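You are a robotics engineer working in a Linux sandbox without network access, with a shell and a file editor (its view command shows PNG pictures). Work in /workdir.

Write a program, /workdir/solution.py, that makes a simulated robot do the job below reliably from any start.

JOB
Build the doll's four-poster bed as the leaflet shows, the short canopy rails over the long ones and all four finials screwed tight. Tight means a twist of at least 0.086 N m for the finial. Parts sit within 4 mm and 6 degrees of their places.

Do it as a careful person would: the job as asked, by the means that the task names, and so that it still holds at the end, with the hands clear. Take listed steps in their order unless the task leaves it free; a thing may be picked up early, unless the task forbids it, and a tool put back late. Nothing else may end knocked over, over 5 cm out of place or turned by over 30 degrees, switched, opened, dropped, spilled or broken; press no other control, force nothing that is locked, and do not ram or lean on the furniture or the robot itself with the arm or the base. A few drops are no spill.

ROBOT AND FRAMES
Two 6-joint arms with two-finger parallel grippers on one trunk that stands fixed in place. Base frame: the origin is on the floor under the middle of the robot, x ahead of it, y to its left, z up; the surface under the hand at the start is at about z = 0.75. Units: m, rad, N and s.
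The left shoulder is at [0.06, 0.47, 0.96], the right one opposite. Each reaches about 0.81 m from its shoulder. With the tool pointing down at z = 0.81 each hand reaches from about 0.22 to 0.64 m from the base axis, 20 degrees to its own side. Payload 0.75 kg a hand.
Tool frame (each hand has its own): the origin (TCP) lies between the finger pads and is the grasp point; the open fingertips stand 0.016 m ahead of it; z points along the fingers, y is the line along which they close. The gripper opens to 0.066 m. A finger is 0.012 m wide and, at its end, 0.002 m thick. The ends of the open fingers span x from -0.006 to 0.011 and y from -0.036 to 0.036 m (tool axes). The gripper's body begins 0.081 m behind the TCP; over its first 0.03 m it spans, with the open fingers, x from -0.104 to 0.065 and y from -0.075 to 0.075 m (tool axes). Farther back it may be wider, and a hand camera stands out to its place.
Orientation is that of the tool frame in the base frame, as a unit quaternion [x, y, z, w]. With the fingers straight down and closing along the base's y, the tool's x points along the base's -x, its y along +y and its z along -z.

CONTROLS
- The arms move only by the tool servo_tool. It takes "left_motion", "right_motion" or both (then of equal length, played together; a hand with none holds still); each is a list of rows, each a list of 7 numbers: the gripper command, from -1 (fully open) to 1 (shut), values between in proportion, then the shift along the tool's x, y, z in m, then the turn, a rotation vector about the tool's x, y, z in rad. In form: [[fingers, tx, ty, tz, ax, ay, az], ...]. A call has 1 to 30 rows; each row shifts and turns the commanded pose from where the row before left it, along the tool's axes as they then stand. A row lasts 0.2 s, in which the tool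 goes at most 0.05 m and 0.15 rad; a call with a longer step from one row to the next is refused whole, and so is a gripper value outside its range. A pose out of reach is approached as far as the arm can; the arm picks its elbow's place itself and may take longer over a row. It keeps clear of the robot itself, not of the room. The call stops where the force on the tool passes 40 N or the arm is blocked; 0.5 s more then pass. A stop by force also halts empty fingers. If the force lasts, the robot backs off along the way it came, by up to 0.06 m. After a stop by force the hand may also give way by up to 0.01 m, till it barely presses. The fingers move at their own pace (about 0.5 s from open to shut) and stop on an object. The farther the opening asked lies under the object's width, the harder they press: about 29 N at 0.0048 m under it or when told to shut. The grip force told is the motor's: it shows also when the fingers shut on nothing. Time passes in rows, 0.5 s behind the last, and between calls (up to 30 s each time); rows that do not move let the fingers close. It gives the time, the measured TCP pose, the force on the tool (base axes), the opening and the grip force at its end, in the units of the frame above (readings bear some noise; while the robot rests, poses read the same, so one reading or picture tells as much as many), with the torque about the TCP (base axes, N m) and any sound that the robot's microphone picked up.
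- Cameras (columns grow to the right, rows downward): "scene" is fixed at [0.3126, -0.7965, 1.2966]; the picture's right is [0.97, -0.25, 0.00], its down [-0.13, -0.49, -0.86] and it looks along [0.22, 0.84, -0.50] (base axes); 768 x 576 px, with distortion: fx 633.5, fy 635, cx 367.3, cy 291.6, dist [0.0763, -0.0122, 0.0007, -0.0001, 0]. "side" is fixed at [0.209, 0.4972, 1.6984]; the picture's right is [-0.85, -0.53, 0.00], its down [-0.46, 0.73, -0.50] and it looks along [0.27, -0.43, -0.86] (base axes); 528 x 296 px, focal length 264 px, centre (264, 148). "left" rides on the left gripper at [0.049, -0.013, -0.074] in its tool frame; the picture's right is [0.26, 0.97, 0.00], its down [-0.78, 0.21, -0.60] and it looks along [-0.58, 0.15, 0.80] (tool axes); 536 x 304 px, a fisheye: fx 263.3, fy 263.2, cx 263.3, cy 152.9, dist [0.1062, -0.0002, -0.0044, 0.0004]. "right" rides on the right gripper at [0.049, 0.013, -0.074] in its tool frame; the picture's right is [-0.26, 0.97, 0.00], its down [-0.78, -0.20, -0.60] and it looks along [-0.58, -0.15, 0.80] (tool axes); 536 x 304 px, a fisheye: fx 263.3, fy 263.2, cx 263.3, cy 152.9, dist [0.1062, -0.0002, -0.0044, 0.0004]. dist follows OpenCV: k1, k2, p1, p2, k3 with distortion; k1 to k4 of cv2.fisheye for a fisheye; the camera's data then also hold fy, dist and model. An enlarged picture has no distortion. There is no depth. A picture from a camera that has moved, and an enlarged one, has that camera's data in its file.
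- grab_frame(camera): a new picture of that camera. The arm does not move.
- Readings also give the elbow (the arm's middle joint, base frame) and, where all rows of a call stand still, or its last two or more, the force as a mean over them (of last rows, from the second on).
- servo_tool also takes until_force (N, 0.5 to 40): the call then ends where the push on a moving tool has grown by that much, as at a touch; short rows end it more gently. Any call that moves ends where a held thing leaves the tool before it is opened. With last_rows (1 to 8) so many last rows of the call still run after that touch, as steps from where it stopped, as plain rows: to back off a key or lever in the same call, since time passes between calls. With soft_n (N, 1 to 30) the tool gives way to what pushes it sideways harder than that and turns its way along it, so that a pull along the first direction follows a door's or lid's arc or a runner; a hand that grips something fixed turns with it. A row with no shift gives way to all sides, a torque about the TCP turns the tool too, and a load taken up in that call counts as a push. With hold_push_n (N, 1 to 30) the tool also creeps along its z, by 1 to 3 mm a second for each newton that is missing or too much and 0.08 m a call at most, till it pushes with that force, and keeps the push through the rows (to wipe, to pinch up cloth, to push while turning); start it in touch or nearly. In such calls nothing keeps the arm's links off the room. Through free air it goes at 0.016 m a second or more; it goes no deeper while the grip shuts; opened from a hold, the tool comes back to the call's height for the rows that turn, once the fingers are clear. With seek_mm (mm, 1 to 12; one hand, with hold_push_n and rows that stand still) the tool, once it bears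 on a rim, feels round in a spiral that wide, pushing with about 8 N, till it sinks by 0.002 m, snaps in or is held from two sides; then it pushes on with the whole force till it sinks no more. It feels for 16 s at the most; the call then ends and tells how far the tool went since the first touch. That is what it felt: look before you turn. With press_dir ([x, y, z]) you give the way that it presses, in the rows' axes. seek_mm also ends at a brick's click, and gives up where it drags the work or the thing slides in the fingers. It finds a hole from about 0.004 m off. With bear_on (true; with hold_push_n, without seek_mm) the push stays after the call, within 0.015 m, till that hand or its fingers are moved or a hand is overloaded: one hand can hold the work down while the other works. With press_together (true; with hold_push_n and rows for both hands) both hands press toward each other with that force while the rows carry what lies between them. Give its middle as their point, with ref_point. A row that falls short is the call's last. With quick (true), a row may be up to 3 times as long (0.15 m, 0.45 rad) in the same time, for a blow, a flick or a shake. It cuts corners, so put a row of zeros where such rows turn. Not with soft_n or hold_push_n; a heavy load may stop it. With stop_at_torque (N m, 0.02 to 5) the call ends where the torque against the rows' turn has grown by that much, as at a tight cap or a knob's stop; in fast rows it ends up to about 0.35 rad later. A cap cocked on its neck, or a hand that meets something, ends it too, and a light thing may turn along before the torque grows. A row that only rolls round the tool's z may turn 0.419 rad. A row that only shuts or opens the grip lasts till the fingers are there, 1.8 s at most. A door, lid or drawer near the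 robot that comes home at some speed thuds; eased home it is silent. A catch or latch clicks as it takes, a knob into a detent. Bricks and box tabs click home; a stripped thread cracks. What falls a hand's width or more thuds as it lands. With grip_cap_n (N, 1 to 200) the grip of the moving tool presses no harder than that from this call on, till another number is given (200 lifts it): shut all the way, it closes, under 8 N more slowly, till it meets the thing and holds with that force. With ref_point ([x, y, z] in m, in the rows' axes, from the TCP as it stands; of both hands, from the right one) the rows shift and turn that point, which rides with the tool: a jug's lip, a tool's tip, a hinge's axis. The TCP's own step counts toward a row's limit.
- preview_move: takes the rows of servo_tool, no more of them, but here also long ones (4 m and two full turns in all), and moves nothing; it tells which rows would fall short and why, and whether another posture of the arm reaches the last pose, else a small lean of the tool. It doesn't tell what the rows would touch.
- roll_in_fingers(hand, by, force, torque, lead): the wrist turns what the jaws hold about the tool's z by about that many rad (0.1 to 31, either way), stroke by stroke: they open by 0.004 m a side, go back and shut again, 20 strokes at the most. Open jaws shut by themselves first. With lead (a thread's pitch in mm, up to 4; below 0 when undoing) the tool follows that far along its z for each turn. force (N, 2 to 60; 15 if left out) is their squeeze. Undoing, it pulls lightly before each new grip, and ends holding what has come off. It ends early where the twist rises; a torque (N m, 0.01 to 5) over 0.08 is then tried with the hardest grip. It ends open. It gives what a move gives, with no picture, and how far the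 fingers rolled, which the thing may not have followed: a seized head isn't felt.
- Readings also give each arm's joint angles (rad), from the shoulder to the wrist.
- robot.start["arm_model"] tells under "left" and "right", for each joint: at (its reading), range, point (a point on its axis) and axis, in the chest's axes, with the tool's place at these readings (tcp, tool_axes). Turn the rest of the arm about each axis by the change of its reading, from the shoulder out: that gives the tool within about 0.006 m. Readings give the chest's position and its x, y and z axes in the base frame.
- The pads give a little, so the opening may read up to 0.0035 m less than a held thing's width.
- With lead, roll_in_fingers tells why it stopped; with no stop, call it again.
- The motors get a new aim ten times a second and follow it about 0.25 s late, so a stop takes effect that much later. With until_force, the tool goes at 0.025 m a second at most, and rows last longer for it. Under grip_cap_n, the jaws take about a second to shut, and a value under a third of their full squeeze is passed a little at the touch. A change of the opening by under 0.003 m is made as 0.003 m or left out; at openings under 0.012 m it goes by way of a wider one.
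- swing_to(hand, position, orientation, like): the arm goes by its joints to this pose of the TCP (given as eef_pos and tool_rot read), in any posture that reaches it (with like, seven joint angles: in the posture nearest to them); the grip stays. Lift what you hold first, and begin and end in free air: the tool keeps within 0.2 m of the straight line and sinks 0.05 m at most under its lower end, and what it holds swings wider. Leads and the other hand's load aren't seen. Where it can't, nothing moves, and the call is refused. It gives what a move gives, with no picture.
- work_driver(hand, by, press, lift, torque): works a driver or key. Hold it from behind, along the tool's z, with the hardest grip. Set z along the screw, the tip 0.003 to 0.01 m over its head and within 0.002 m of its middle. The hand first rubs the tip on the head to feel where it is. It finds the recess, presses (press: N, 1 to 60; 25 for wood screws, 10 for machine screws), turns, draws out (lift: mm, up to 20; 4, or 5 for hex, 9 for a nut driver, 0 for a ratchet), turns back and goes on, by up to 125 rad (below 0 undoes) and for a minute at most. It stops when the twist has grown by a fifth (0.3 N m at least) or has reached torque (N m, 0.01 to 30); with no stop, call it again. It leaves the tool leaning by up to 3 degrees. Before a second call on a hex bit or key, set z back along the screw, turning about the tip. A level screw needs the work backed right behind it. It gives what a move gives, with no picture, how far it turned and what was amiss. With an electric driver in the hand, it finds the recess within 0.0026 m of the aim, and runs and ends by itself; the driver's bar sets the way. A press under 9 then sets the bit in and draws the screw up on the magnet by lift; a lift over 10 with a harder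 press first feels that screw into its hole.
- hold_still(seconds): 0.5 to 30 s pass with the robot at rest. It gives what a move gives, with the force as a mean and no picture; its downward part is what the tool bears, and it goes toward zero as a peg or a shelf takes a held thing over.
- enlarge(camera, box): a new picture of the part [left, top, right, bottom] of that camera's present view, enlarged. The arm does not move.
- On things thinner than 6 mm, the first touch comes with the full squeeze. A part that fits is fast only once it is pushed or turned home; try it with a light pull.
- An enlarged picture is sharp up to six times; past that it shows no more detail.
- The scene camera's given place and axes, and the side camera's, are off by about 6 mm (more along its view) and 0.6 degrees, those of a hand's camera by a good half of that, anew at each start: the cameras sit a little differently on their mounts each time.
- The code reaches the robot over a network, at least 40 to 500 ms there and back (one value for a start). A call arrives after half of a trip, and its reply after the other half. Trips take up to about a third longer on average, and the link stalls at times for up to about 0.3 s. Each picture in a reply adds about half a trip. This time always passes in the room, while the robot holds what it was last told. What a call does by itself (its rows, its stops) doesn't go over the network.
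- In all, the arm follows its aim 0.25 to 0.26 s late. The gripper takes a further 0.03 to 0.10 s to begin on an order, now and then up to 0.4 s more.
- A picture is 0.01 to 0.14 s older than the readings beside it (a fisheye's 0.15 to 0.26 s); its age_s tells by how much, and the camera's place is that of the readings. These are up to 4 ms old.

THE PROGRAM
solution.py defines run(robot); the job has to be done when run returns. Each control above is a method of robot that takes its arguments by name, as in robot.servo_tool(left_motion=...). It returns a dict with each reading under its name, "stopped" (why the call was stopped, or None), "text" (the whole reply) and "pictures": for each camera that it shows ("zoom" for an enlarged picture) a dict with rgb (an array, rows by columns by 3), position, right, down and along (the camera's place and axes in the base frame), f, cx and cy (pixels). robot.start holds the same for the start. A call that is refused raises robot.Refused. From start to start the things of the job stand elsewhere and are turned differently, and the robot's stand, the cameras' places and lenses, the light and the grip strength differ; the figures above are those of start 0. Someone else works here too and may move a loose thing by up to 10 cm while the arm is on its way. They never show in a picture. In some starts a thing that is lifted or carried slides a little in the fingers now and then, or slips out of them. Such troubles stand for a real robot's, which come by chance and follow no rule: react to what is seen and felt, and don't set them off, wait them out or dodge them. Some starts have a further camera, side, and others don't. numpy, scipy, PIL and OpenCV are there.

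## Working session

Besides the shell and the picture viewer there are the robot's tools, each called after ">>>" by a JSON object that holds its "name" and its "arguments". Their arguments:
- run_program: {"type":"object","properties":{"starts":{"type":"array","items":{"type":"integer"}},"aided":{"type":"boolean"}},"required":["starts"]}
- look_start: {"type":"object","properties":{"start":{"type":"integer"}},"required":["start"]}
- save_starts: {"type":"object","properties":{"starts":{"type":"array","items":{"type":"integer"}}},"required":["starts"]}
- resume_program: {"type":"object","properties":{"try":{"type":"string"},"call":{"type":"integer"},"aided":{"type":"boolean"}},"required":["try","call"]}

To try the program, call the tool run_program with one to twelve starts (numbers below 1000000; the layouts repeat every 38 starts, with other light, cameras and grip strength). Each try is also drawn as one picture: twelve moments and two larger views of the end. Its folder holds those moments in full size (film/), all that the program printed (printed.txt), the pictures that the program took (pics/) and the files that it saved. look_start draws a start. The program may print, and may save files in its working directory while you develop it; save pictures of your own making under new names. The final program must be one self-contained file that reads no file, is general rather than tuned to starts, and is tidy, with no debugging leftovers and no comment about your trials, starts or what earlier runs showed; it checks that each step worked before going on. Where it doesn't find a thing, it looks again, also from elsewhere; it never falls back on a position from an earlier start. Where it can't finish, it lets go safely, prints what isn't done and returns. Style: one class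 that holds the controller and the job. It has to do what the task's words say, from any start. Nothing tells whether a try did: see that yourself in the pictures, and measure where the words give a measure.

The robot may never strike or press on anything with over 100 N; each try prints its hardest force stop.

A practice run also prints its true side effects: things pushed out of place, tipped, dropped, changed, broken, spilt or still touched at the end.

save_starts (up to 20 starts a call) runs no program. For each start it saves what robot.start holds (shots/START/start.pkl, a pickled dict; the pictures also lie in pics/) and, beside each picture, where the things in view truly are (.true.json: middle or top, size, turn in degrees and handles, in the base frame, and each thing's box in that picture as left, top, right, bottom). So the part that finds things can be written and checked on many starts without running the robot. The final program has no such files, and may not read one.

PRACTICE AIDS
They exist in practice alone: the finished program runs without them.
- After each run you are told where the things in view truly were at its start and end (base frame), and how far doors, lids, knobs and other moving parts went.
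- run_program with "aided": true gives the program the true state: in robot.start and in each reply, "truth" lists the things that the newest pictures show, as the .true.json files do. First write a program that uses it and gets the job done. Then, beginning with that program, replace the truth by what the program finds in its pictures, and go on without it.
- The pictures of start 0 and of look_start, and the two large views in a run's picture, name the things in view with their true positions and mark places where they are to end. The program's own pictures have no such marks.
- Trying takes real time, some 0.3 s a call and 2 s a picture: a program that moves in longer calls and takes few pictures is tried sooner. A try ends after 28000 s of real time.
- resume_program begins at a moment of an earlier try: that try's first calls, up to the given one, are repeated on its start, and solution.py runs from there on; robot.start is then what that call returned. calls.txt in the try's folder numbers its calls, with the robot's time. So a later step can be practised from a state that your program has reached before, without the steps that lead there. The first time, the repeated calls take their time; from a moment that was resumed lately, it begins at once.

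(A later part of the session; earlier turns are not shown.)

```bash
cd /workdir && cat src/50_moving.py src/60_survey.py src/70_planning.py
```

```text
    # ------------------------------------------------------------ moving

    def reach(self, arm, tools):
        """The joint readings at which the tool truly has some poses."""
        return joint_angles(inv(self.where(arm.base)) @ tools @ inv(arm.tool.place)) - arm.offsets

    @staticmethod
    def within_range(q):
        folded = q[..., 2] + 0.5 * q[..., 4] * np.cos(q[..., 3]) > 3.05
        return ((q > JOINT_RANGE[0]) & (q < JOINT_RANGE[1])).all(-1) & ~folded

    def tool_at(self, arm, q):
        return self.where(arm.base) @ links(q + arm.offsets)[-1] @ arm.tool.place

    def balls(self, arm, q, opening):
        """Balls that fill an arm and its hand at some joint angles."""
        base, poses = self.where(arm.base), links(q + arm.offsets)
        return np.concatenate([moved(base @ poses[-1], hand_balls(arm.side, opening))]
                              + [moved(base @ poses[k], balls) for k, balls in ARM_BALLS.items()], -2)

    def room(self, balls, skip=()):
        """The least gap between each set of balls and the table with all that is on it."""
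        points, radii = balls.reshape(-1, 4)[:, :3], 1.1 * balls.reshape(-1, 4)[:, 3]
        gaps, reach = np.minimum(points[:, 2] - self.floor - radii, 0.03), radii + 0.03
        low, high = (points.T - reach).copy(), (points.T + reach).copy()
        for thing in self.things + self.keep_outs:
            if thing not in skip:
                corners = self.corners(thing)
                near = np.flatnonzero(((low < corners.max(0)[:, None]) & (high > corners.min(0)[:, None])).all(0))
                away = distance(thing.kind.model, apply(inv(self.where(thing)), points[near]), reach[near])
                gaps[near] = np.minimum(gaps[near], away - radii[near])
        return gaps.reshape(balls.shape[:-1]).min(-1)

    def clearance(self, arm, q, opening):
        """The least gap round an arm and its load, the other arm included, at many joint angles."""
        other, balls = self.other(arm), self.balls(arm, q, opening)
        if arm.load:
            balls = np.concatenate([balls, moved(self.tool_at(arm, q) @ arm.load.place, arm.load.kind.model.balls)], -2)
        return np.minimum(self.room(balls, [arm.load]), gap_between(balls, self.balls(other, other.q, other.opening)))

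    def drive(self, arm, path, grip=None, push=(0, 0, 0), free=True, rest=1, **options):
        """Takes the joints through a path, a row each, with the command leading them by their friction.

        A push (N, base axes) is added to the command by way of the joints' stiffness.
        """
        arm.grip = arm.grip if grip is None else grip
        lead, anchor, aims = np.clip(arm.aim - arm.q, *dead_band(arm.q)), arm.q, [arm.aim]
        for q, force in zip(path, np.broadcast_to(push, (len(path), 3))):
            moves = np.abs(q - anchor) > (0.0004, 0.0008, 0.0008, 0.002, 0.002, 0.002)
            lead = np.where(moves, np.where(q < anchor, *dead_band(q)), lead)
            anchor = np.where(moves, q, anchor)
            aim = anchor + lead + force @ links(q)[-1][:3, :3] @ screws(q)[:3] / JOINT_STIFFNESS
            step = screws(q) @ (aim - aims[-1])
            pieces = int(max(np.linalg.norm(step[:3]) / 0.046, np.linalg.norm(step[3:]) / 0.138)) + 1
            aims.extend(np.linspace(aims[-1], aim, pieces + 1)[1:])
        tools = links(np.array(aims + aims[-1:] * rest))[-1]
        rows = [[float(1 - 2 * arm.grip / WIDEST), *twist(step).tolist()] for step in inv(tools[:-1]) @ tools[1:]]
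        for first in range(0, len(rows), 30):
            reply = self.read(self.robot.servo_tool(**{f'{arm.name}_motion': rows[first:first + 30]}, **options))
            if reply['stopped'] or 'out of reach' in reply['text']:
                arm.aim = arm.q
                raise RuntimeError(f'the {arm.name} arm fell short: {reply["stopped"] or "out of reach"}')
        arm.aim = aims[-1] + (0.7 * (arm.q - anchor) if free else 0)
        return reply

    def glide(self, arm, tool, pace=0.012, **options):
        """Moves the tool straight to a pose."""
        start = self.where(arm.tool)
        step = twist(inv(start) @ tool)
        count = int(max(np.linalg.norm(step[:3]), 0.2 * np.linalg.norm(step[3:])) / pace) + 1
        tools = np.array([start @ nudge(step * part) for part in np.linspace(0, 1, count + 1)[1:]])
        return self.drive(arm, self.reach(arm, tools), **options)

    @staticmethod
    def between(stops, pace):
        """Joint angles along straight legs through some stops."""
        path = [stops[0]]
        for a, b in zip(stops, stops[1:]):
            steps = np.array([screws(q) @ (b - a) for q in np.linspace(a, b, 4)])
            length = max(np.linalg.norm(steps[:, :3], axis=1).max(), 0.33 * np.linalg.norm(steps[:, 3:], axis=1).max(),
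                         0.15 * np.abs(b - a).max())
            path.extend(np.linspace(a, b, int(length / pace) + 2)[1:])

    def route(self, arm, goal, opening):
        """Stops on a clear way to some joint angles, or None."""
        ends = np.array([arm.q, goal])
        end_gaps, tools = self.clearance(arm, ends, opening), self.tool_at(arm, ends)

        def is_clear(stops, pace):
            path = self.between(stops, pace)
            gone = np.arange(len(path)) * pace
            wanted = np.minimum(0.022, np.minimum(end_gaps[0] + 0.15 * gone, end_gaps[1] + 0.15 * gone[::-1]) - 0.003)
            return (self.clearance(arm, path, opening) > wanted).all()

        def raised(k, size):
            back = unit((arm.shoulder - tools[k, :3, 3]) * (1, 1, 0))
            move = self.random.uniform(0, 1, 3) @ [EZ, 0.7 * back, -0.5 * tools[k, :3, 2]] + self.random.normal(0, 0.2, 3)
            return np.clip(self.reach(arm, shift(*move * size) @ tools[k]), *JOINT_RANGE)

        for attempt in range(150):
            size = min(0.08 + 0.006 * attempt, 0.35)
            vias = [raised(k, size) for k in (0, 1) if attempt and self.random.random() < 0.75]
            if attempt > 30 and len(vias) == 2:
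                middle = np.mean(vias, 0) + self.random.normal((0, -0.3, 0, 0, 0, 0), (0.2, 0.3, 0.3, 0.5, 0.5, 0.5))
                vias.insert(1, np.clip(middle, *JOINT_RANGE))
            if is_clear([arm.q, *vias, goal], 0.06) and is_clear([arm.q, *vias, goal], 0.012):
                return [arm.q, *vias, goal]
        return None

    def travel(self, arm, goal, grip=None):
        """Takes an arm through free air to some joint angles; the other arm makes way if it must."""
        opening, other = max(arm.opening, grip or 0), self.other(arm)
        blocked = gap_between(self.balls(arm, goal, opening), self.balls(other, other.q, other.opening)) < 0.02
        stops = None if blocked and not other.load else self.route(arm, goal, opening)
        if stops is None:
            way_out = self.route(other, self.resting(other), other.opening)
            if way_out:
                self.follow(other, way_out)
            stops = self.route(arm, goal, opening)
        if stops is None:
            raise RuntimeError(f'the {arm.name} arm finds no clear way')
        self.follow(arm, stops, grip)

    def follow(self, arm, stops, grip=None):
        path = self.between(stops, 0.01)
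        slow = np.flatnonzero(self.clearance(arm, path, arm.opening) < 0.028)
        rows = np.unique(np.r_[np.arange(0, len(path), 4), slow - slow % 2, len(path) - 2, len(path) - 1])
        self.drive(arm, path[rows[1:]], grip)

    @staticmethod
    def resting(arm):
        return np.array([-0.2 * arm.side, -0.5, 1.6, 0, 1.3, 0])

    # ------------------------------------------------------------ finding the kit

    def look_from(self, arm, points, distances, rises, unlike=()):
        """Takes a hand where it sees some points well, and gives its picture."""
        q, eyes = self.viewpoints(arm, (points.min(0) + points.max(0)) / 2, distances, rises)
        if not len(q):
            return None
        other = self.other(arm)
        in_the_way = self.balls(other, other.q, other.opening)
        sights = np.pad(np.linspace(eyes, points.mean(0), 12, axis=1), ((0, 0), (0, 0), (0, 1)))
        cost = 0.15 * np.abs(q - arm.q).max(1) - 10 * np.minimum(gap_between(sights, in_the_way), 0.1)
        if len(unlike):
            cost -= np.linalg.norm((q[:, None] - unlike) * (2, 1, 1, 1, 1, 0.6), axis=2).min(1)
        self.travel(arm, q[cost.argmin()], WIDEST)
        return self.photograph(arm, points)

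    def find(self, arm, thing, middle, extent):
        """Looks for a thing in an area of the table, from several sides if need be."""
        area = np.array([(*(middle + np.multiply(extent, (x, y))), TABLE) for x in (-1, 1) for y in (-1, 1)])
        margin = 0.3 * np.ptp(thing.kind.model.bounds, axis=0).max()
        area[:, :2] += np.sign(area[:, :2] - middle) * margin
        tried = []
        for _ in range(4):
            view = self.look_from(arm, area, (0.36, 0.48), (50, 72), tried)
            tried.append(arm.q)
            fits = []
            for place in self.candidates(view, thing, middle, extent, 3) if view else ():
                self.put(thing, place)
                rates = self.relation(thing, arm.camera)
                fit = self.match(view, thing, self.narrowed(view, thing, rates @ self.covariance @ rates.T), True)
                if fit and fit.quality > 0.45:
                    fits.append((fit.quality, place, fit))
            if fits:
                _, place, fit = max(fits, key=lambda entry: entry[0])
                self.put(thing, place)
                self.learn(self.relation(thing, arm.camera), fit.information, fit.pull)
                self.loosen(thing, (1, 1, 0, 0, 0, 5))
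                return True
        return False

    def put(self, thing, place):
        """Believes a thing to rest at about a place."""
        self.reset(thing, None, place, 0)
        self.loosen(thing, (60, 60, 5, 60, 60, 150) if len(thing.kind.grips) else (60, 60, 0.1, 0.3, 0.3, 150))

    def narrowed(self, view, thing, doubt):
        """The doubt about a thing that is known to show within some pixels of where it is believed to."""
        flow = self.marks(view, self.family(thing), 12, alone=True).flow.reshape(-1, 6)
        return np.linalg.inv(np.linalg.inv(doubt) + flow.T @ flow / len(flow) / 6 ** 2)

    def survey(self):
        """Finds the frame and the trays, and gauges each arm's errors on them."""
        left, right = self.arms
        for arm in self.arms:
            self.travel(arm, self.resting(arm))
        self.frame = self.add_thing(FRAME, None, pose(), 0)
        if not any(self.find(arm, self.frame, np.array([0.52, 0]), (0.15, 0.22)) for arm in self.arms):
            raise RuntimeError('the bed frame is not to be seen')
        if self.frame.place[0, 1] < 0:
            self.reframe(self.frame, turn(EZ, np.pi))
        for arm in self.arms:
            self.gauge(arm, [self.frame], 4)
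            self.travel(arm, self.resting(arm))
        middle = self.where(self.frame)[:2, 3]
        self.keep_outs.append(self.add_node(None, shift(*middle, TABLE) @ turn(EZ, -np.pi / 2), 0, kind=LEAFLET))
        trays = self.trays
        for sort, arm, beside in zip(TRAYS, (left, left, right), ((-0.18, 0), (-0.05, 0.3), (-0.05, -0.3))):
            trays.append(self.add_thing(sort, None, pose(), 0))
            for part, place in sort.contents:
                self.add_thing(part, trays[-1], place, (1, 1, 0.5, 10, 10, 10))
            if not self.find(arm, trays[-1], middle + beside, (0.14, 0.14)):
                raise RuntimeError(f'the {sort.name} is not to be seen')
        self.floor = TABLE
        for arm, tray in zip(self.arms, trays[1:]):
            self.gauge(arm, [tray], 3)
            self.gauge(arm, [self.frame, trays[0]], 3)
            self.travel(arm, self.resting(arm))

    def gauge(self, arm, things, count):
        """Looks at some things from very different postures."""
        postures = [arm.q]
        for _ in range(count):
            points = np.vstack([self.corners(member) for thing in things for member in self.family(thing)])
            view = self.look_from(arm, points, (0.26, 0.42), (35, 80), postures)
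            postures.append(arm.q)
            for thing in self.things if view else ():
                self.observe(view, thing)

    # ------------------------------------------------------------ choosing grips

    def awkwardness(self, q):
        """The cost of a posture: stretched, with a straight wrist or near a joint's end."""
        cost = (4 * np.maximum(0, 0.7 - q[..., 2]) + 4 * np.maximum(0, 0.5 - q[..., 4])
                + 8 * np.maximum(0, q - JOINT_RANGE[1] + 0.15).sum(-1) + 8 * np.maximum(0, JOINT_RANGE[0] + 0.15 - q).sum(-1)
                + 0.06 * (q[..., 3] ** 2 + q[..., 5] ** 2))
        return np.where(self.within_range(q), cost, np.inf)

    def grip_costs(self, arm, part, tools, widths, margin=0.001):
        """What it costs to take a part up, or set it down, with each of many poses of the tool."""
        q = self.reach(arm, np.array([tools, tools @ BACK, shift(0, 0, part.kind.entry + HOVER) @ tools]))
        cost = self.awkwardness(q).max(0) + np.where(np.ptp(q, axis=0).max(-1) < 0.8, 0, np.inf)
        cost[tools[..., 2, 3] - 0.1 * tools[..., 2, 2] < TABLE + 0.04] = np.inf
        usable = np.isfinite(cost)
        if usable.any():
            _, first, same = np.unique(q[0][usable].round(3), axis=0, return_index=True, return_inverse=True)
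            opening = np.broadcast_to(widths, cost.shape)[usable][first] + PLAY
            gap = self.room(self.balls(arm, q[:2, usable][:, first], opening), [part]).min(0)[same.ravel()]
            cost[usable] += np.where(gap > margin, np.maximum(0, 0.006 - gap) / 0.002, np.inf)
        return cost

    def meeting(self, part, giver, given, taken):
        """The cheapest way to hand a part over in the air: its cost, both grips' numbers and the part's pose."""
        taker = self.other(giver)
        costs = given.costs[:, None] + taken.costs
        costs[np.linalg.norm(given.grips[:, None, :3, 3] - taken.grips[:, :3, 3], axis=2) < 0.024] = np.inf
        pairs = []
        for a, b in zip(*np.unravel_index(np.argsort(costs, None)[:min(np.isfinite(costs).sum(), 6000)], costs.shape)):
            gap = gap_between(moved(given.grips[a], hand_balls(giver.side, given.widths[a] + PLAY)),
                              moved(taken.grips[b], hand_balls(taker.side, taken.widths[b] + 2 * PLAY)))
            if gap > 0.006:
                pairs.append((a, b, costs[a, b] + max(0, 0.014 - gap) / 0.005))
                if len(pairs) == 60:
                    break
        if not pairs:
            return None
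        a, b, costs = map(np.array, zip(*pairs))
        places = np.tile(pose(), (700, 1, 1))
        places[:, :3, :3] = Rotation.random(len(places), self.random).as_matrix()
        places[:, :3, 3] = self.random.uniform((0.3, -0.08, 0.95), (0.52, 0.08, 1.18), (len(places), 3))
        places = places @ shift(*-part.kind.model.middle)
        sides = ((giver, places[:, None] @ given.grips[a]), (taker, places[:, None] @ taken.grips[b]))
        costs = costs + sum(self.awkwardness(self.reach(arm, tools)) for arm, tools in sides)
        for i, k in zip(*np.unravel_index(np.argsort(costs, None)[:min(np.isfinite(costs).sum(), 200)], costs.shape)):
            q = np.array([self.reach(arm, tools[i, k] @ np.array([pose(), BACK, BACK @ BACK])) for arm, tools in sides])
            first, second = self.balls(giver, q[0], 0.03), self.balls(taker, q[1], 0.03)
            everything = np.r_[np.vstack(first), np.vstack(second), moved(places[i], part.kind.model.balls)]
            if (self.within_range(q).all() and np.ptp(q, axis=1).max() < 0.8 and self.room(everything, [part]) > 0.028
                    and min(gap_between(first[1:], second[0]).min(), gap_between(second[1:], first[0]).min()) > 0.01):
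                return Record(cost=costs[i, k] + 3, given=a[k], taken=b[k], place=places[i], taker=taker)
        return None

    def relay(self, part, giver, given, wanted):
        """The cheapest way to set a part down on a tray, from where a hand can take it with a wanted grip."""
        sort, count = part.kind, 400
        spots = np.vstack([apply(self.where(tray), self.random.uniform(*tray.kind.model.bounds, (120, 3)))
                           for tray in self.trays])
        patch = (spots[:, None] + 0.011 * np.mgrid[-2:3, -2:3, 0:1].reshape(3, -1).T).reshape(-1, 3)
        heights = self.ground(patch, [thing for thing in self.things if thing is not part]).reshape(len(spots), -1)
        spots[:, 2] = heights.max(1)
        spots = spots[(np.ptp(heights, axis=1) < MM) & (spots[:, 2] > TABLE + 4 * MM)]
        places = (turn(EZ, self.random.uniform(0, 2 * np.pi, count)) @ self.random.choice(sort.rests, count))
        places[:, :3, 3] += self.random.choice(spots, count)
        onward = np.full(count, np.inf)
        for arm, taken in zip(self.arms, wanted):
            k = np.flatnonzero(np.isfinite(taken.costs))
            i, k = np.nonzero((np.abs(taken.grips[k, 1, 1]) > 0.99) & np.ones((count, 1), bool)), k
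            i, k = i[0], k[i[1]]
            np.minimum.at(onward, i, taken.costs[k] + self.grip_costs(arm, part, places[i] @ taken.grips[k],
                                                                      taken.widths[k], 0.0015))
        places, onward = places[np.argsort(onward)[:60]], np.sort(onward)[:60]
        a = np.argsort(given.costs)[:8]
        places = places[:, None] @ sort.alike
        tools = places[:, :, None] @ given.grips[a]
        level = np.abs(tools[..., 2, 1]) < 0.15
        costs = np.full(level.shape, np.inf)
        costs[level] = self.grip_costs(giver, part, tools[level], given.widths[0], 0)
        costs += onward[:, None, None] + given.costs[a]
        i, j, k = np.unravel_index(costs.argmin(), costs.shape)
        return Record(cost=costs[i, j, k] + 5, given=a[k], place=places[i, j], taker=None)

    def wanted_grips(self, part, seats):
        """For each arm, what it costs to put a part into one of some seats with each grip."""
        sort, tools = part.kind, (self.where(self.frame) @ seats)[:, None] @ part.kind.grips
        return [Record(grips=sort.grips, widths=sort.widths,
                       costs=sort.costs + self.grip_costs(arm, part, tools, sort.widths, 0.002).min(0))
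                for arm in self.arms]

    def plan(self, part, wanted):
        """The cheapest way to get a part into a wanted grip: which arm takes it how, and how it is passed on."""
        sort, holder, plans = part.kind, self.holder(part), []
        for arm, own, others in zip(self.arms, wanted, wanted[::-1]):
            if holder is arm:
                given = Record(grips=inv(part.place)[None], widths=np.array([arm.opening + 2 * MM]), costs=np.zeros(1))
            elif holder is None:
                costs = self.grip_costs(arm, part, self.where(part) @ sort.grips, sort.widths)
                given = Record(grips=sort.grips, widths=sort.widths, costs=costs + 0.4 * sort.costs)
                plans.append(Record(cost=(costs + own.costs).min(), given=(costs + own.costs).argmin(), arm=arm))
            else:
                continue
            if given.costs.min() + min(own.costs.min(), others.costs.min()) + 3 < min([p.cost for p in plans] + [np.inf]):
                way = self.relay(part, arm, given, wanted) if sort is FINIAL else self.meeting(part, arm, given, others)
                plans += [Record(arm=arm, **vars(way))] if way else []
        return min(plans, key=lambda plan: plan.cost, default=Record(cost=np.inf))
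```

```bash
cd /workdir && cat src/75_handling.py src/80_job.py src/90_run.py dev/harness.py dev/job.py dev/cfg.json tools/ed.py tools/off.py tools/mk.sh tools/ov.sh tools/dry.py
```

```text
    # ------------------------------------------------------------ handling parts

    def inspect(self, arm, point, things, radius=0.05):
        """Takes a picture round a point and fits some things in it; gives how well each one fits."""
        view = self.photograph(arm, point + radius * np.r_[np.eye(3), -np.eye(3)])
        return [self.observe(view, thing, self.looseness(thing, (5, 5, 5, 90, 90, 90) if len(thing.kind.grips)
                                                         else (6, 6, 0, 0, 0, 40))) for thing in things]

    def set_fingers(self, arm, opening):
        self.drive(arm, [], opening, free=False, rest=2)

    def clasp(self, arm, part, width):
        """Shuts the fingers on a part, which comes to lie squarely between them."""
        self.set_fingers(arm, 0)
        if not -0.005 < arm.opening - width < 0.004:
            self.set_fingers(arm, width + PLAY)
            self.glide(arm, self.where(arm.tool) @ BACK)
            raise RuntimeError(f'the fingers did not get hold of the {part.kind.name}')

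    def take_over(self, arm, part, grip):
        self.attach(part, arm.tool)
        arm.load = part
        self.loosen(part, (1, 1, 1, 30, 30, 30), self.where(arm.tool))
        self.assume(part, arm.tool, inv(grip), (99, 0.4, 99, 25, 999, 25), grip)

    def let_go(self, arm, parent):
        part, arm.load = arm.load, None
        self.attach(part, parent)
        self.set_fingers(arm, arm.opening + PLAY + 2 * MM)
        self.glide(arm, self.where(arm.tool) @ BACK)
        self.loosen(part, (1, 1, 1, 15, 15, 15))

    def close_in(self, arm, part, grip, width):
        """Brings the open fingers round a part from just behind it."""
        self.glide(arm, self.where(part) @ grip @ shift(0, 0, -0.03), grip=width + PLAY, rest=0)
        for _ in range(3):
            self.glide(arm, self.where(part) @ grip, pace=0.008)
            if np.linalg.norm((inv(self.where(arm.tool)) @ self.where(part) @ grip)[:3, 3]) < 1.5 * MM:
                break
        self.clasp(arm, part, width)

    def pick(self, arm, part, number):
        grip, width, expected = part.kind.grips[number], part.kind.widths[number], self.where(part)
        start = self.reach(arm, expected @ grip @ BACK)
        self.travel(arm, start, WIDEST if self.clearance(arm, start, WIDEST) > 0.006 else width + PLAY)
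        self.loosen(part, (1, 1, 0.3, 3, 3, 10))
        quality, = self.inspect(arm, (expected @ grip)[:3, 3], [part])
        if quality is not None and quality < CREDIBLE:
            raise RuntimeError(f'the {part.kind.name} is not where it was')
        self.close_in(arm, part, grip, width)
        self.take_over(arm, part, grip)
        self.glide(arm, shift(0, 0, part.kind.entry + HOVER + 0.008) @ self.where(arm.tool), pace=0.006)
        self.inspect(arm, self.where(arm.tool)[:3, 3], [part])

    def hand_over(self, giver, taker, part, number, place):
        grip, width = part.kind.grips[number], part.kind.widths[number]
        self.travel(giver, self.reach(giver, place @ inv(part.place)))
        start = self.reach(taker, self.where(part) @ grip @ BACK)
        self.travel(taker, start, WIDEST if self.clearance(taker, start, WIDEST) > 0.008 else width + 2 * PLAY)
        self.inspect(taker, (self.where(part) @ grip)[:3, 3], [part])
        self.close_in(taker, part, grip, width)
        self.let_go(giver, None)
        self.take_over(taker, part, grip)
        for arm in (giver, taker):
            self.inspect(arm, apply(self.where(part), part.kind.model.middle), [part], 0.07)
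        self.glide(giver, self.where(giver.tool) @ BACK, pace=0.025, rest=0)

    def set_down(self, arm, part, place):
        self.travel(arm, self.reach(arm, shift(0, 0, HOVER + 0.005) @ place @ inv(part.place)))
        self.glide(arm, shift(0, 0, -MM) @ place @ inv(part.place), pace=0.004, free=False)
        self.let_go(arm, None)

    def fetch(self, parts, seats):
        """Gets one of some parts into a hand so that it can go into a seat; gives the arm and that seat."""
        wanted = self.wanted_grips(parts[0], seats)
        for _ in range(6):
            arm = next(filter(None, map(self.holder, parts)), None)
            if arm:
                parts = [arm.load]
                tools = self.where(self.frame) @ seats @ inv(arm.load.place)
                costs = self.grip_costs(arm, arm.load, tools, arm.opening, -MM)
                if np.isfinite(costs.min()):
                    return arm, seats[costs.argmin()]
            plan, part = min(((self.plan(part, wanted), part) for part in parts), key=lambda entry: entry[0].cost)
            if not np.isfinite(plan.cost):
                break
            if arm is None:
                self.pick(plan.arm, part, plan.given)
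            elif plan.taker:
                self.hand_over(arm, plan.taker, part, plan.taken, plan.place)
            else:
                self.set_down(arm, part, plan.place)
        raise RuntimeError(f'no grip brings the {parts[0].kind.name} to its place')

    def watch(self, arm, points, doubt):
        """Takes a hand where its camera best clears up a doubt (3 by 3) about the level position of some points."""
        q, eyes = self.viewpoints(arm, points.mean(0), (0.16, 0.4), (12, 65))
        other = self.other(arm)
        in_the_way, cost = self.balls(other, other.q, other.opening), 0.03 * np.abs(q - arm.q).max(1)
        for point in points:
            sight, away = unit(eyes - point), np.linalg.norm(eyes - point, axis=1)
            hidden = gap_between(np.pad(np.linspace(point, eyes, 25, axis=1), ((0, 0), (0, 0), (0, 1)))[:, 3:], in_the_way) < 0.008
            hidden |= self.cast(point, eyes - point, [t for t in self.things + self.keep_outs if t is not other.load])[0] < 1
            gained = (np.eye(3) - sight[:, :, None] * sight[:, None]) / (0.6 * MM * away[:, None, None]) ** 2
            left = np.linalg.inv(np.linalg.inv(doubt) + gained)
            cost += np.sqrt(left[:, 0, 0] + left[:, 1, 1]) / MM + hidden
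        self.travel(arm, q[cost.argmin()], WIDEST)

    def offset(self, part, seat):
        """Where a part's ends are against their seat, in the frame's axes."""
        return apply(inv(self.where(self.frame)) @ self.where(part), part.kind.ends) - apply(seat, part.kind.ends)

    def doubt_of_ends(self, part):
        rates = self.relation(part, self.frame)
        rates = [self.where(part)[:3, :3] @ adjoint(shift(*-end))[:3] @ rates for end in part.kind.ends]
        return np.mean([r @ self.covariance @ r.T for r in rates], 0)

    def sight(self, arms, part):
        """Looks at a part's ends and at the bed round them."""
        for arm, end in itertools.product(arms, part.kind.ends):
            point = apply(self.where(part), end)
            x, y, z = apply(inv(self.where(arm.camera)), point)
            if abs(x) < z and -1.2 * z < y < 0.6 * z:
                self.inspect(arm, point, [self.frame, part])

    def insert(self, arm, seat):
        part, helper = arm.load, self.other(arm)
        entry = part.kind.entry

        def tool(height):
            return self.where(self.frame) @ shift(0, 0, height) @ seat @ inv(part.place)

        self.travel(arm, self.reach(arm, tool(entry + HOVER)))
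        self.loosen(self.frame, (0.5, 0.5, 0, 0, 0, 3))
        self.sight([arm], part)
        self.watch(helper, apply(self.where(self.frame) @ shift(0, 0, entry + 0.006) @ seat, part.kind.ends), self.doubt_of_ends(part))
        self.sight([helper], part)
        for _ in range(4):
            self.glide(arm, tool(entry + 0.005), pace=0.004)
            self.sight([helper, arm], part)
            self.say('above', self.offset(part, seat) * 1e3, np.sqrt(np.diag(self.doubt_of_ends(part))) * 1e4)
            self.glide(arm, tool(entry - 0.005), pace=0.002, free=False)
            self.say('down', self.offset(part, seat) * 1e3)
            if self.offset(part, seat)[:, 2].max() < entry - 0.002:
                break
            self.sight([helper], part)
            self.say('stuck', self.offset(part, seat) * 1e3)
            self.glide(arm, tool(entry + 0.012), pace=0.004)
        self.glide(arm, tool(-0.003), pace=0.003, free=False)
        self.say('home', self.offset(part, seat) * 1e3)
        self.sight([helper], part)
        self.say('seen', self.offset(part, seat) * 1e3)
        self.let_go(arm, self.frame)
        self.sight([helper, arm], part)
        self.say('left', self.offset(part, seat) * 1e3, rotvec(inv(seat) @ part.place) * 1e3)

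    # ------------------------------------------------------------ the job

    def install(self, sort, seat):
        parts = [thing for thing in self.things if thing.kind is sort and thing.parent is not self.frame]
        self.insert(*self.fetch(parts, seat @ sort.alike))

    def build(self):
        self.survey()
        for sort, seat in STEPS:
            self.install(sort, seat)


def run(robot):
    BedBuilder(robot).build()


# ================================================================ development harness
import pickle, time, io, os, sys, traceback
cv2.setNumThreads(1)
try:
    import threadpoolctl; threadpoolctl.threadpool_limits(1)
except Exception: pass
np.set_printoptions(precision=1, suppress=True, linewidth=200)
KINDS = {k.name: k for k in [FRAME, POST, FINIAL, HEADBOARD, FOOTBOARD, SLAT, LONG_RAIL, SHORT_RAIL, ROBOT_STAND, LEAFLET] + TRAYS}
class Pk(pickle.Pickler):
    def persistent_id(self, o):
        if isinstance(o, Record) and KINDS.get(getattr(o, 'name', None)) is o: return o.name
class Un(pickle.Unpickler):
    def persistent_load(self, n): return KINDS[n]
class Spy:
    def __init__(s, robot): s.r = robot; s.start = robot.start; s.Refused = robot.Refused; s.n = 0; s.truth = {}; s.f = open('replies.pkl', 'wb'); s.last = robot.start
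    def __getattr__(s, name):
        def call(**k):
            r = getattr(s.r, name)(**k); s.n += 1; s.last = r
            pickle.dump((s.n, name, k, {a: b for a, b in r.items() if a != 'pictures'}), s.f); s.f.flush()
            if r.get('truth'): s.truth = r['truth']
            if r.get('stopped'): print('  #%d STOPPED' % s.n, r['stopped'])
            for l in r['text'].split('\n'):
                if not l.startswith(('left_', 'right_', 'chest', 'clock')) and 'joints allow' not in l and name != 'enlarge': print('#%d' % s.n, 'TEXT', l[:300], file=open('log.txt', 'a'))
            return r
        return call
def desc(k, n):
    g = k.grips[n]; p = apply(g, [.003, 0, 0]) * 1e3; return '(%d,%d,%d t%d w%d)' % (*p.round(), round(np.degrees(np.arccos(-g[2, 2]))), k.widths[n] * 1e3)
class Dev(BedBuilder):
    def __init__(self, robot, state=None):
        os.makedirs('st', exist_ok=True); os.makedirs('ov', exist_ok=True)
        if state is None: super().__init__(Spy(robot))
        else:
            self.__dict__.update(Un(open(state, 'rb')).load())
            if robot is not None: self.robot = Spy(robot); self.read(robot.start)
            else: self.robot = Record(n=0, truth={})
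    def dump(self, name, **more):
        Pk(open('st/%s.pkl' % name, 'wb')).dump({**{k: v for k, v in vars(self).items() if k not in ('robot', 'fits')}, **more})
    def say(self, *a): print('#%d' % self.robot.n, *a, flush=True, file=open('log.txt', 'a') if isinstance(self.robot, Spy) else sys.stdout)
    def develop(self, arm, picture):
        if isinstance(self.robot, Spy): self.dump('v%04d' % self.robot.n, shot=(arm.name, picture))
        view = super().develop(arm, picture); view.n = self.robot.n
        view.canvas = cv2.resize(picture['rgb'][..., ::-1], None, fx=2, fy=2, interpolation=cv2.INTER_CUBIC)
        m = cv2.resize((view.arm_depth < 5).astype(np.uint8), view.canvas.shape[1::-1], interpolation=cv2.INTER_NEAREST)
        cv2.drawContours(view.canvas, cv2.findContours(m, cv2.RETR_LIST, cv2.CHAIN_APPROX_NONE)[0], -1, (255, 0, 255), 1)
        cv2.imwrite('ov/%04d.jpg' % view.n, view.canvas)
        return view
    def match(self, view, thing, *a):
        fit = super().match(view, thing, *a)
        if fit: fit.view, fit.thing = view, thing; self.__dict__.setdefault('fits', []).append(fit); del self.fits[:-40]
        return fit
    def paint(self, fit, used):
        for u, w in zip(fit.marks.pixel, fit.matched):
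            c = ((0, 255, 0) if w > 0.3 else (255, 255, 0)) if used else (0, 0, 255)
            cv2.circle(fit.view.canvas, tuple(np.rint(((u + 0.5) * 2 - 0.5) * 4).astype(int)), 6, c, -1, cv2.LINE_AA, 2)
        cv2.imwrite('ov/%04d.jpg' % fit.view.n, fit.view.canvas)
        mid = adjoint(shift(*-fit.thing.kind.model.middle)) @ fit.step
        self.say('   see' if used else '   REJ', fit.view.arm.name[0], fit.thing.kind.name, fit.thing.number, 'n%d q%.2f s%.1f' % (len(fit.matched), fit.quality, fit.surprise), mid * 1e3)
    def learn(self, rates, information, pull):
        for fit in getattr(self, 'fits', []):
            if fit.information is information: self.paint(fit, True)
        super().learn(rates, information, pull)
    def observe(self, view, thing, *a, **k):
        q = super().observe(view, thing, *a, **k)
        if q is not None and q <= CREDIBLE: self.paint(self.fits[-1], False)
        return q
    def pick(self, arm, part, n): self.say('pick', arm.name, part.number, desc(part.kind, n)); super().pick(arm, part, n)
    def hand_over(self, g, t, part, n, place): self.say('over', t.name, desc(part.kind, n), place[:3, 3] * 1e3); super().hand_over(g, t, part, n, place)
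    def clasp(self, arm, part, width):
        try: super().clasp(arm, part, width)
        finally: self.say('clasp', arm.name, 'opening %.1f of %.1f' % (arm.opening * 1e3, width * 1e3))
    def report(self):
        sd = np.sqrt(np.diag(self.covariance)) * 1e3
        for a in self.arms: self.say(a.name, 'dq', a.offsets * 1e3, sd[a.joints.states], 'cam', twist(inv(CAMERA_MOUNTS[a.name]) @ a.camera.place) * 1e3, sd[a.camera.states], 'base', twist(shift(*-a.shoulder) @ a.base.place) * 1e3)
        for t in self.things: self.say(t.number, t.kind.name, apply(self.where(t), t.kind.model.middle) * 1e3, np.degrees(rotvec(self.where(t))), 'rel', twist(t.place) * 1e3)
def run(robot):
    import json
    cfg = json.load(open('/workdir/dev/cfg.json')); t = time.process_time()
    d = Dev(robot, cfg.get('state'))
    try:
        if not cfg.get('state'): d.survey()
        for k in cfg['steps']:
            d.dump('step%02d' % k); d.say('=== STEP', k, STEPS[k][0].name, 'cpu %.0f' % (time.process_time() - t), time.strftime('%X'))
            d.install(*STEPS[k])
    except Exception: traceback.print_exc(file=sys.stdout)
    d.report(); d.dump('end'); d.say('cpu', time.process_time() - t)
{"steps":[0,1,2,3,4,5,6,7,8,9,10,11,12,13]}
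def sub(f,a,b,n=1):
    p='/workdir/'+(f if '/' in f else __import__('glob').glob('/workdir/src/'+f+'*')[0][9:]); s=open(p).read()
    assert s.count(a)>=1 and (n==0 or s.count(a)==n),(f,s.count(a),a[:60]); open(p,'w').write(s.replace(a,b))
def fn(f,name,new):
    "replace a whole function or method"
    import re
    p='/workdir/'+(f if '/' in f else __import__('glob').glob('/workdir/src/'+f+'*')[0][9:]); L=open(p).read().split('\n')
    i=[k for k,l in enumerate(L) if re.match(r'\s*def '+name+r'\(',l)]; assert len(i)==1,(name,i); i=i[0]
    ind=len(L[i])-len(L[i].lstrip()); j=i+1
    while j<len(L) and (not L[j].strip() or len(L[j])-len(L[j].lstrip())>ind): j+=1
    while not L[j-1].strip(): j-=1
    if L[i-1].strip().startswith('@'): i-=1
    L[i:j]=new.strip('\n').split('\n') if new else []
    if not new: del L[i-(1 if ind else 2):i]
    open(p,'w').write('\n'.join(L))
import os,sys,glob
os.environ['OMP_NUM_THREADS']='1'
sys.path.insert(0,'/workdir/tools')
from lib import *
os.makedirs('/workdir/tmp/off',exist_ok=True); os.chdir('/workdir/tmp/off')
def rundir(r): return glob.glob('/workdir/runs/%03d_start%s'%tuple([int(r.split('.')[0]),r.split('.')[1]]))[0]
def shots(r): return [int(f[-8:-4]) for f in sorted(glob.glob(rundir(r)+'/st/v*.pkl'))]
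def load(r,n,state=None):
    "state just before picture n (or another state, with the arms of that picture)"
    d=Dev(None,rundir(r)+'/st/v%04d.pkl'%n); name,pic=d.shot
    if state:
        e=Dev(None,rundir(r)+'/st/%s.pkl'%state)
        for a,b in zip(e.arms,d.arms): a.q,a.opening=b.q,b.opening; e.reset(a.tool,a.joints,pose(),np.repeat([.2,1.3],3)); e.pose_joints(a)
        d=e
    d.robot.n=n; arm=d.arms[name=='right']
    return d,d.develop(arm,pic)
def mont(files,cols=3,w=620,out='/workdir/tmp/a.png'): os.system('python3 /workdir/tools/mont.py %s %d %d %s'%(out,cols,w,' '.join(f if isinstance(f,str) else 'ov/%04d.jpg'%f for f in files)))
def replies(r):
    f=open(rundir(r)+'/replies.pkl','rb'); out={}
    while 1:
        try: e=pickle.load(f); out[e[0]]=e[1:]
        except Exception: return out
def extra(rep): return [l for l in rep['text'].split('\n') if not l.startswith(('left','right','chest','clock'))]
#!/bin/sh
# tools/mk.sh [dev/script.py]  -> solution.py (final if no script)
cd /workdir
if [ -n "$1" ]; then cat $(ls src/*.py | grep -v 90_run) dev/harness.py "$@" > solution.py; else cat src/*.py > solution.py; fi
cat $(ls src/*.py | grep -v 90_run) dev/harness.py > tools/lib.py
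python3 -m py_compile solution.py && wc -l solution.py
#!/bin/sh
# tools/ov.sh run.start cols width n n n
r=$(printf '/workdir/runs/%03d_start%s' ${1%.*} ${1#*.}); c=$2; w=$3; shift 3
cd $r/ov; python3 /workdir/tools/mont.py /workdir/tmp/a.png $c $w $(for n in "$@"; do printf '%04d.jpg ' $n; done)
# kinematic dry run of the planner on the known layouts: dry.py start...
import sys; sys.path.insert(0,'/workdir/tools')
from off import *
import json
class Fake:
    def __init__(s,st): s.start=st; s.calls=0; s.rows=0
class Dry(BedBuilder):
    def say(s,*a): pass
    def drive(s,arm,path,grip=None,**k):
        s.robot.calls+=1; s.robot.rows+=len(path)
        if grip is not None: arm.grip=arm.opening=grip
        if len(path):
            if not ((np.array(path)>JOINT_RANGE[0]-0.09)&(np.array(path)<JOINT_RANGE[1]+0.09)).all() and s.frame: s.out.append('RANGE!')
            arm.q=arm.aim=np.array(path[-1]); s.pose_joints(arm)
    def clasp(s,arm,part,width): arm.opening=width-0.001
    def inspect(s,arm,point,things,radius=0): return [0.9]*len(things)
    def photograph(s,*a): return None
    def pick(s,arm,part,n): s.out.append('pick %s%s'%(arm.name[0],desc(part.kind,n))); super().pick(arm,part,n)
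    def hand_over(s,g,t,part,n,place): s.out.append('over %s%s'%(t.name[0],desc(part.kind,n))); super().hand_over(g,t,part,n,place)
    def set_down(s,arm,part,place): s.out.append('down %s up%.0f'%((place[:2,3]*100).round(),place[2,2])); super().set_down(arm,part,place); s.reset(part,None,place,1)
    def insert(s,arm,seat):
        part=arm.load; tool=lambda h: s.where(s.frame)@shift(0,0,h)@seat@inv(part.place)
        s.travel(arm,s.reach(arm,tool(part.kind.entry+HOVER)))
        s.watch(s.other(arm),apply(s.where(s.frame)@shift(0,0,part.kind.entry+.006)@seat,part.kind.ends),np.eye(3)*1e-7)
        s.glide(arm,tool(0)); s.out.append('q2 %.2f q4 %.2f'%(arm.q[2],arm.q[4])); s.let_go(arm,s.frame)
def desc(k,n):
    g=k.grips[n]; p=apply(g,[.003,0,0])*1e3; return '(%d,%d,%d t%d w%d)'%(*p.round(),round(np.degrees(np.arccos(-g[2,2]))),k.widths[n]*1e3)
def world(s,F=None):
    st=pickle.load(open(f'/workdir/shots/{s}/start.pkl','rb')); best={}
    for f in glob.glob(f'/workdir/shots/{s}/pics/*.true.json'):
        j=json.load(open(f)); j=j if isinstance(j,list) else j.get('things',j)
        for name in {t['name'] for t in j}:
            L=[t for t in j if t['name']==name]
            if len(L)>len(best.get(name,[])): best[name]=L
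    d=Dry(Fake(st)); d.floor=TABLE; d.out=[]
    P=lambda t: shift(*t['centre'][:2],TABLE)@turn(EZ,np.radians(-abs(t['yaw']) if t['yaw']<0 else t['yaw']-180))
    d.frame=d.add_thing(FRAME,None,P(best['doll bed frame'][0]),0.1)
    d.keep_outs.append(d.add_node(None,shift(*d.frame.place[:3,3])@turn(EZ,-np.pi/2),0,kind=LEAFLET))
    for sort,name in zip(TRAYS,('long canopy rail','bed slat','doll bed headboard')):
        c=sort.contents[0][1][:2,3]; t=d.add_thing(sort,None,P(min(best[name],key=lambda t:t['centre'][0]))@shift(*-c,0),0.1); d.trays.append(t)
        for k,p in sort.contents: d.add_thing(k,t,p,0.1)
    r=np.random.default_rng(s); n=0
    while n<4:
        p=apply(t.place,[r.uniform(-.15,.15),r.uniform(-.17,-.06),0]); g=d.ground(p+0.016*np.mgrid[-1:2,-1:2,0:1].reshape(3,-1).T,d.things)
        if np.ptp(g)<1e-3 and g[0]<.76: d.add_thing(FINIAL,None,shift(*p[:2],g[0])@turn(EZ,r.uniform(0,7))@FINIAL.rests[r.random()<.7],0.1); n+=1
    for a in d.arms: a.q=a.aim=d.resting(a); d.pose_joints(a)
    return d
if __name__=='__main__':
  verbose='-v' in sys.argv
  for s in [int(a) for a in sys.argv[1:] if a!='-v']:
    d=world(s); T=time.process_time(); tot=[]
    for k,(sort,seat) in enumerate(STEPS):
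        d.out=[]; t=time.process_time(); bad=False
        try: d.insert(*d.fetch([x for x in d.things if x.kind is sort and x.parent is not d.frame],seat@sort.alike))
        except RuntimeError as e:
            d.out.append('FAIL %s'%e); part=([a.load for a in d.arms if a.load]+[x for x in d.things if x.kind is sort and x.parent is not d.frame])[0]; d.reset(part,d.frame,seat,.1)
            for a in d.arms: a.load=None; a.q=d.resting(a); d.pose_joints(a)
        tot+=d.out
        if verbose or any('FAIL' in o or '!' in o for o in d.out): print(' ',s,k,sort.name,*d.out,'%.1fs'%(time.process_time()-t))
    print(s,d.frame.place[:2,3]*1e3,'calls',d.robot.calls,'rows',d.robot.rows,'overs',sum(o[:4]=='over' for o in tot),'downs',sum(o[:4]=='down' for o in tot),'cpu %.0f'%(time.process_time()-T),flush=True)
```

```bash
cd /workdir && ls runs runs/011_start0 runs/011_start0/film && ls runs/011_start0/st | grep -v '^v' && du -sh runs && df -h . | tail -1
```

```text
runs:
002_start0
003_start0
004_start0
004_start1
004_start5
004_start9
005_start0
006_start0
006_start1
007_start0
007_start1
008_start0
009_start0
010_start0
010_start14
010_start9
011_start0
011_start9

runs/011_start0:
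calls.txt
film
film.png
log.txt
ov
pics
printed.txt
replies.pkl
solution.py
st

runs/011_start0/film:
00_0s.png
01_46s.png
02_75s.png
03_126s.png
04_166s.png
05_240s.png
06_299s.png
07_420s.png
08_531s.png
09_738s.png
10_870s.png
11_995s.png
end.pkl
step00.pkl
step01.pkl
step02.pkl
step03.pkl
step04.pkl
step05.pkl
step06.pkl
step07.pkl
step08.pkl
step09.pkl
step10.pkl
step11.pkl
step12.pkl
step13.pkl
1.2G	runs
/dev/vda        252G  3.0G   79G   4% /
```

View /workdir/start0/pics/000_scene.png

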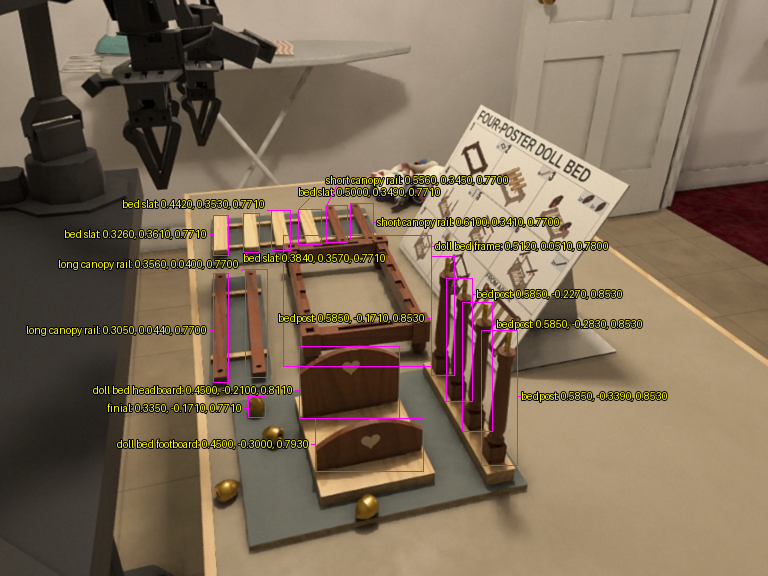

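```bash
cd /workdir && awk '/=== STEP 3/,/=== STEP 4/' runs/011_start9/log.txt | cut -c1-170 | head -90
```

```text
#172 === STEP 3 slat cpu 18 05:55:10
#172 pick left 18 (-34,0,10 t40 w26)
#174    see l slat 18 n181 q0.98 s0.6 [ 0.5 -0.1  0.1 -1.2  0.4  2.5]
#179 clasp left opening 24.7 of 26.0
#181    see l slat 18 n130 q0.95 s1.4 [ 0.3  0.1  0.4 -5.7 -0.6 16. ]
#184    see l frame 9 n501 q0.82 s1.3 [ 0.4  0.4  0.2 -0.3  0.2  0.1]
#184    see l slat 18 n103 q0.93 s0.9 [ 0.1  0.   0.  -2.5 -0.  -0.1]
#185    see l frame 9 n13 q0.93 s0.6 [ 0.  -0.  -0.  -0.5  0.2  0. ]
#185    see l slat 18 n78 q0.97 s0.4 [ 0.  -0.1 -0.   1.2 -0.2 -0.9]
#187    see r frame 9 n332 q0.73 s0.7 [ 0.1 -0.2  0.   0.2  0.2 -0.3]
#187    see r slat 18 n71 q0.83 s0.9 [-0.2 -0.   0.1 -4.7  0.9  0. ]
#188    see r frame 9 n455 q0.94 s1.0 [-0.2 -0.  -0.1 -0.3  0.3 -0.2]
#188    see r slat 18 n194 q0.80 s1.2 [ 0.  -0.1 -0.1  3.   1.  -1.6]
#190    see r frame 9 n394 q0.78 s0.5 [-0.  -0.   0.  -0.   0.1 -0. ]
#190    see r slat 18 n79 q0.82 s0.9 [ 0.   0.   0.1 -0.5  0.3 -0. ]
#191    see r frame 9 n459 q0.97 s0.4 [ 0.   0.  -0.  -0.   0.  -0.1]
#191    see r slat 18 n193 q0.81 s1.2 [-0.1  0.  -0.1  3.2  0.7  0.1]
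#192    see l frame 9 n454 q0.79 s0.9 [-0.  -0.1  0.  -0.1 -0.2 -0.1]
#192    see l slat 18 n105 q0.95 s0.6 [-0.   0.  -0.  -0.1 -0.3 -0.2]
#193    see l frame 9 n22 q0.82 s0.5 [-0.  -0.  -0.  -0.3  0.1  0.1]
#193    see l slat 18 n83 q0.96 s0.2 [ 0.   0.  -0.   0.4  0.   0. ]
#193 above [[ 0.4  0.2 10.1]
 [ 0.1  0.2  9.9]] [0.9 1.3 0.9]
#194 down [[-1.3  0.9  3.7]
 [-1.1  0.9  4.2]]
#195    see r frame 9 n434 q0.77 s1.1 [ 0.   0.  -0.   0.1 -0.   0.1]
#195    see r slat 18 n103 q0.50 s3.6 [   9.    -2.6  -12.2 -150.9   44.6   14.1]
#196    see r frame 9 n591 q0.87 s0.9 [ 0.   0.   0.  -0.2 -0.   0. ]
#196    see r slat 18 n113 q0.59 s0.4 [-0.1  0.5 -0.1 -1.6  5.8 13.4]
#196 stuck [[  3.3   9.6  -4.6]
 [ -0.    9.4 -12.2]]
#199    see r frame 9 n409 q0.71 s1.6 [ 0.  -0.   0.  -0.2  0.1  0.1]
#199    see r slat 18 n129 q0.78 s3.5 [ 10.   -4.5 -13.4 -52.3   0.1   8.2]
#200    see r frame 9 n508 q0.83 s0.2 [-0.5 -0.2 -0.  -0.  -0.  -0.5]
#200    REJ r slat 18 n88 q0.29 s1.4 [ -0.   -2.5  -6.3  14.4  37.5 -15.4]
#201    see l frame 9 n489 q0.83 s1.4 [ 0.2 -0.1  0.3  0.7  0.2  1. ]
#201    REJ l slat 18 n98 q0.32 s1.8 [   0.9   -0.5   -1.3  129.   -15.1 -110.1]
#202    REJ l frame 9 n113 q0.31 s0.1 [ 0.   0.7 -0.  -0.  -0.  -1.3]
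#202    REJ l slat 18 n114 q0.37 s3.7 [   2.4    2.7    7.7  220.5 -204.3  -12.7]
#202 above [[ 6.  10.4 -2.1]
 [ 4.9 10.4 -2.2]] [ 7.4 53.1 29.5]
#203 down [[-2.7 -1.2 -1.6]
 [-3.2 -1.2 -2.2]]
#204 home [[-0.8 -0.4 -3.4]
 [-1.1 -0.4 -3.7]]
#205    see r frame 9 n567 q0.77 s0.7 [ 0.  -0.1  0.  -0.1 -0.   0.1]
#205    see r slat 18 n164 q0.71 s2.3 [ -0.2  -4.5   0.5 -28.8   2.2   3.6]
#206    see r frame 9 n578 q0.87 s0.2 [-0.   0.  -0.  -0.  -0.  -0.1]
#206    REJ r slat 18 n113 q0.23 s1.5 [-0.1 -3.9 -5.9 48.1 -8.1  4.3]
#206 seen [[ 4.1 -0.6 -2.7]
 [ 3.3 -0.6 -3.3]]
#209    see r frame 9 n652 q0.73 s0.9 [ 0.  -0.   0.   0.1 -0.   0. ]
#209    REJ r slat 18 n188 q0.27 s4.9 [   6.9    0.8   24.2 -130.8   12.2   43.1]
#210    see r frame 9 n580 q0.97 s0.3 [-0.   0.  -0.  -0.   0.  -0.1]
#210    see r slat 18 n97 q0.67 s4.2 [-14.7  12.  -14.  115.9  83.   94.1]
#211    see l frame 9 n704 q0.79 s1.2 [-0.3 -0.   0.2 -0.3  0.9  0.5]
#211    REJ l slat 18 n115 q0.47 s2.7 [ -0.2  -8.8   9.3 -16.6 158.8  15.3]
#212    see l frame 9 n240 q0.92 s0.6 [-0.  -0.  -0.  -0.2  0.1  0.1]
#212    REJ l slat 18 n138 q0.29 s1.0 [  0.3  -0.2  -2.  -28.3  36.2  74.6]
#212 left [[ -0.7 -15.1 -10.8]
 [-16.2 -16.4 -23.6]] [89.5 88.9 98.4]
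#212 === STEP 4 headboard cpu 21 05:56:22
```

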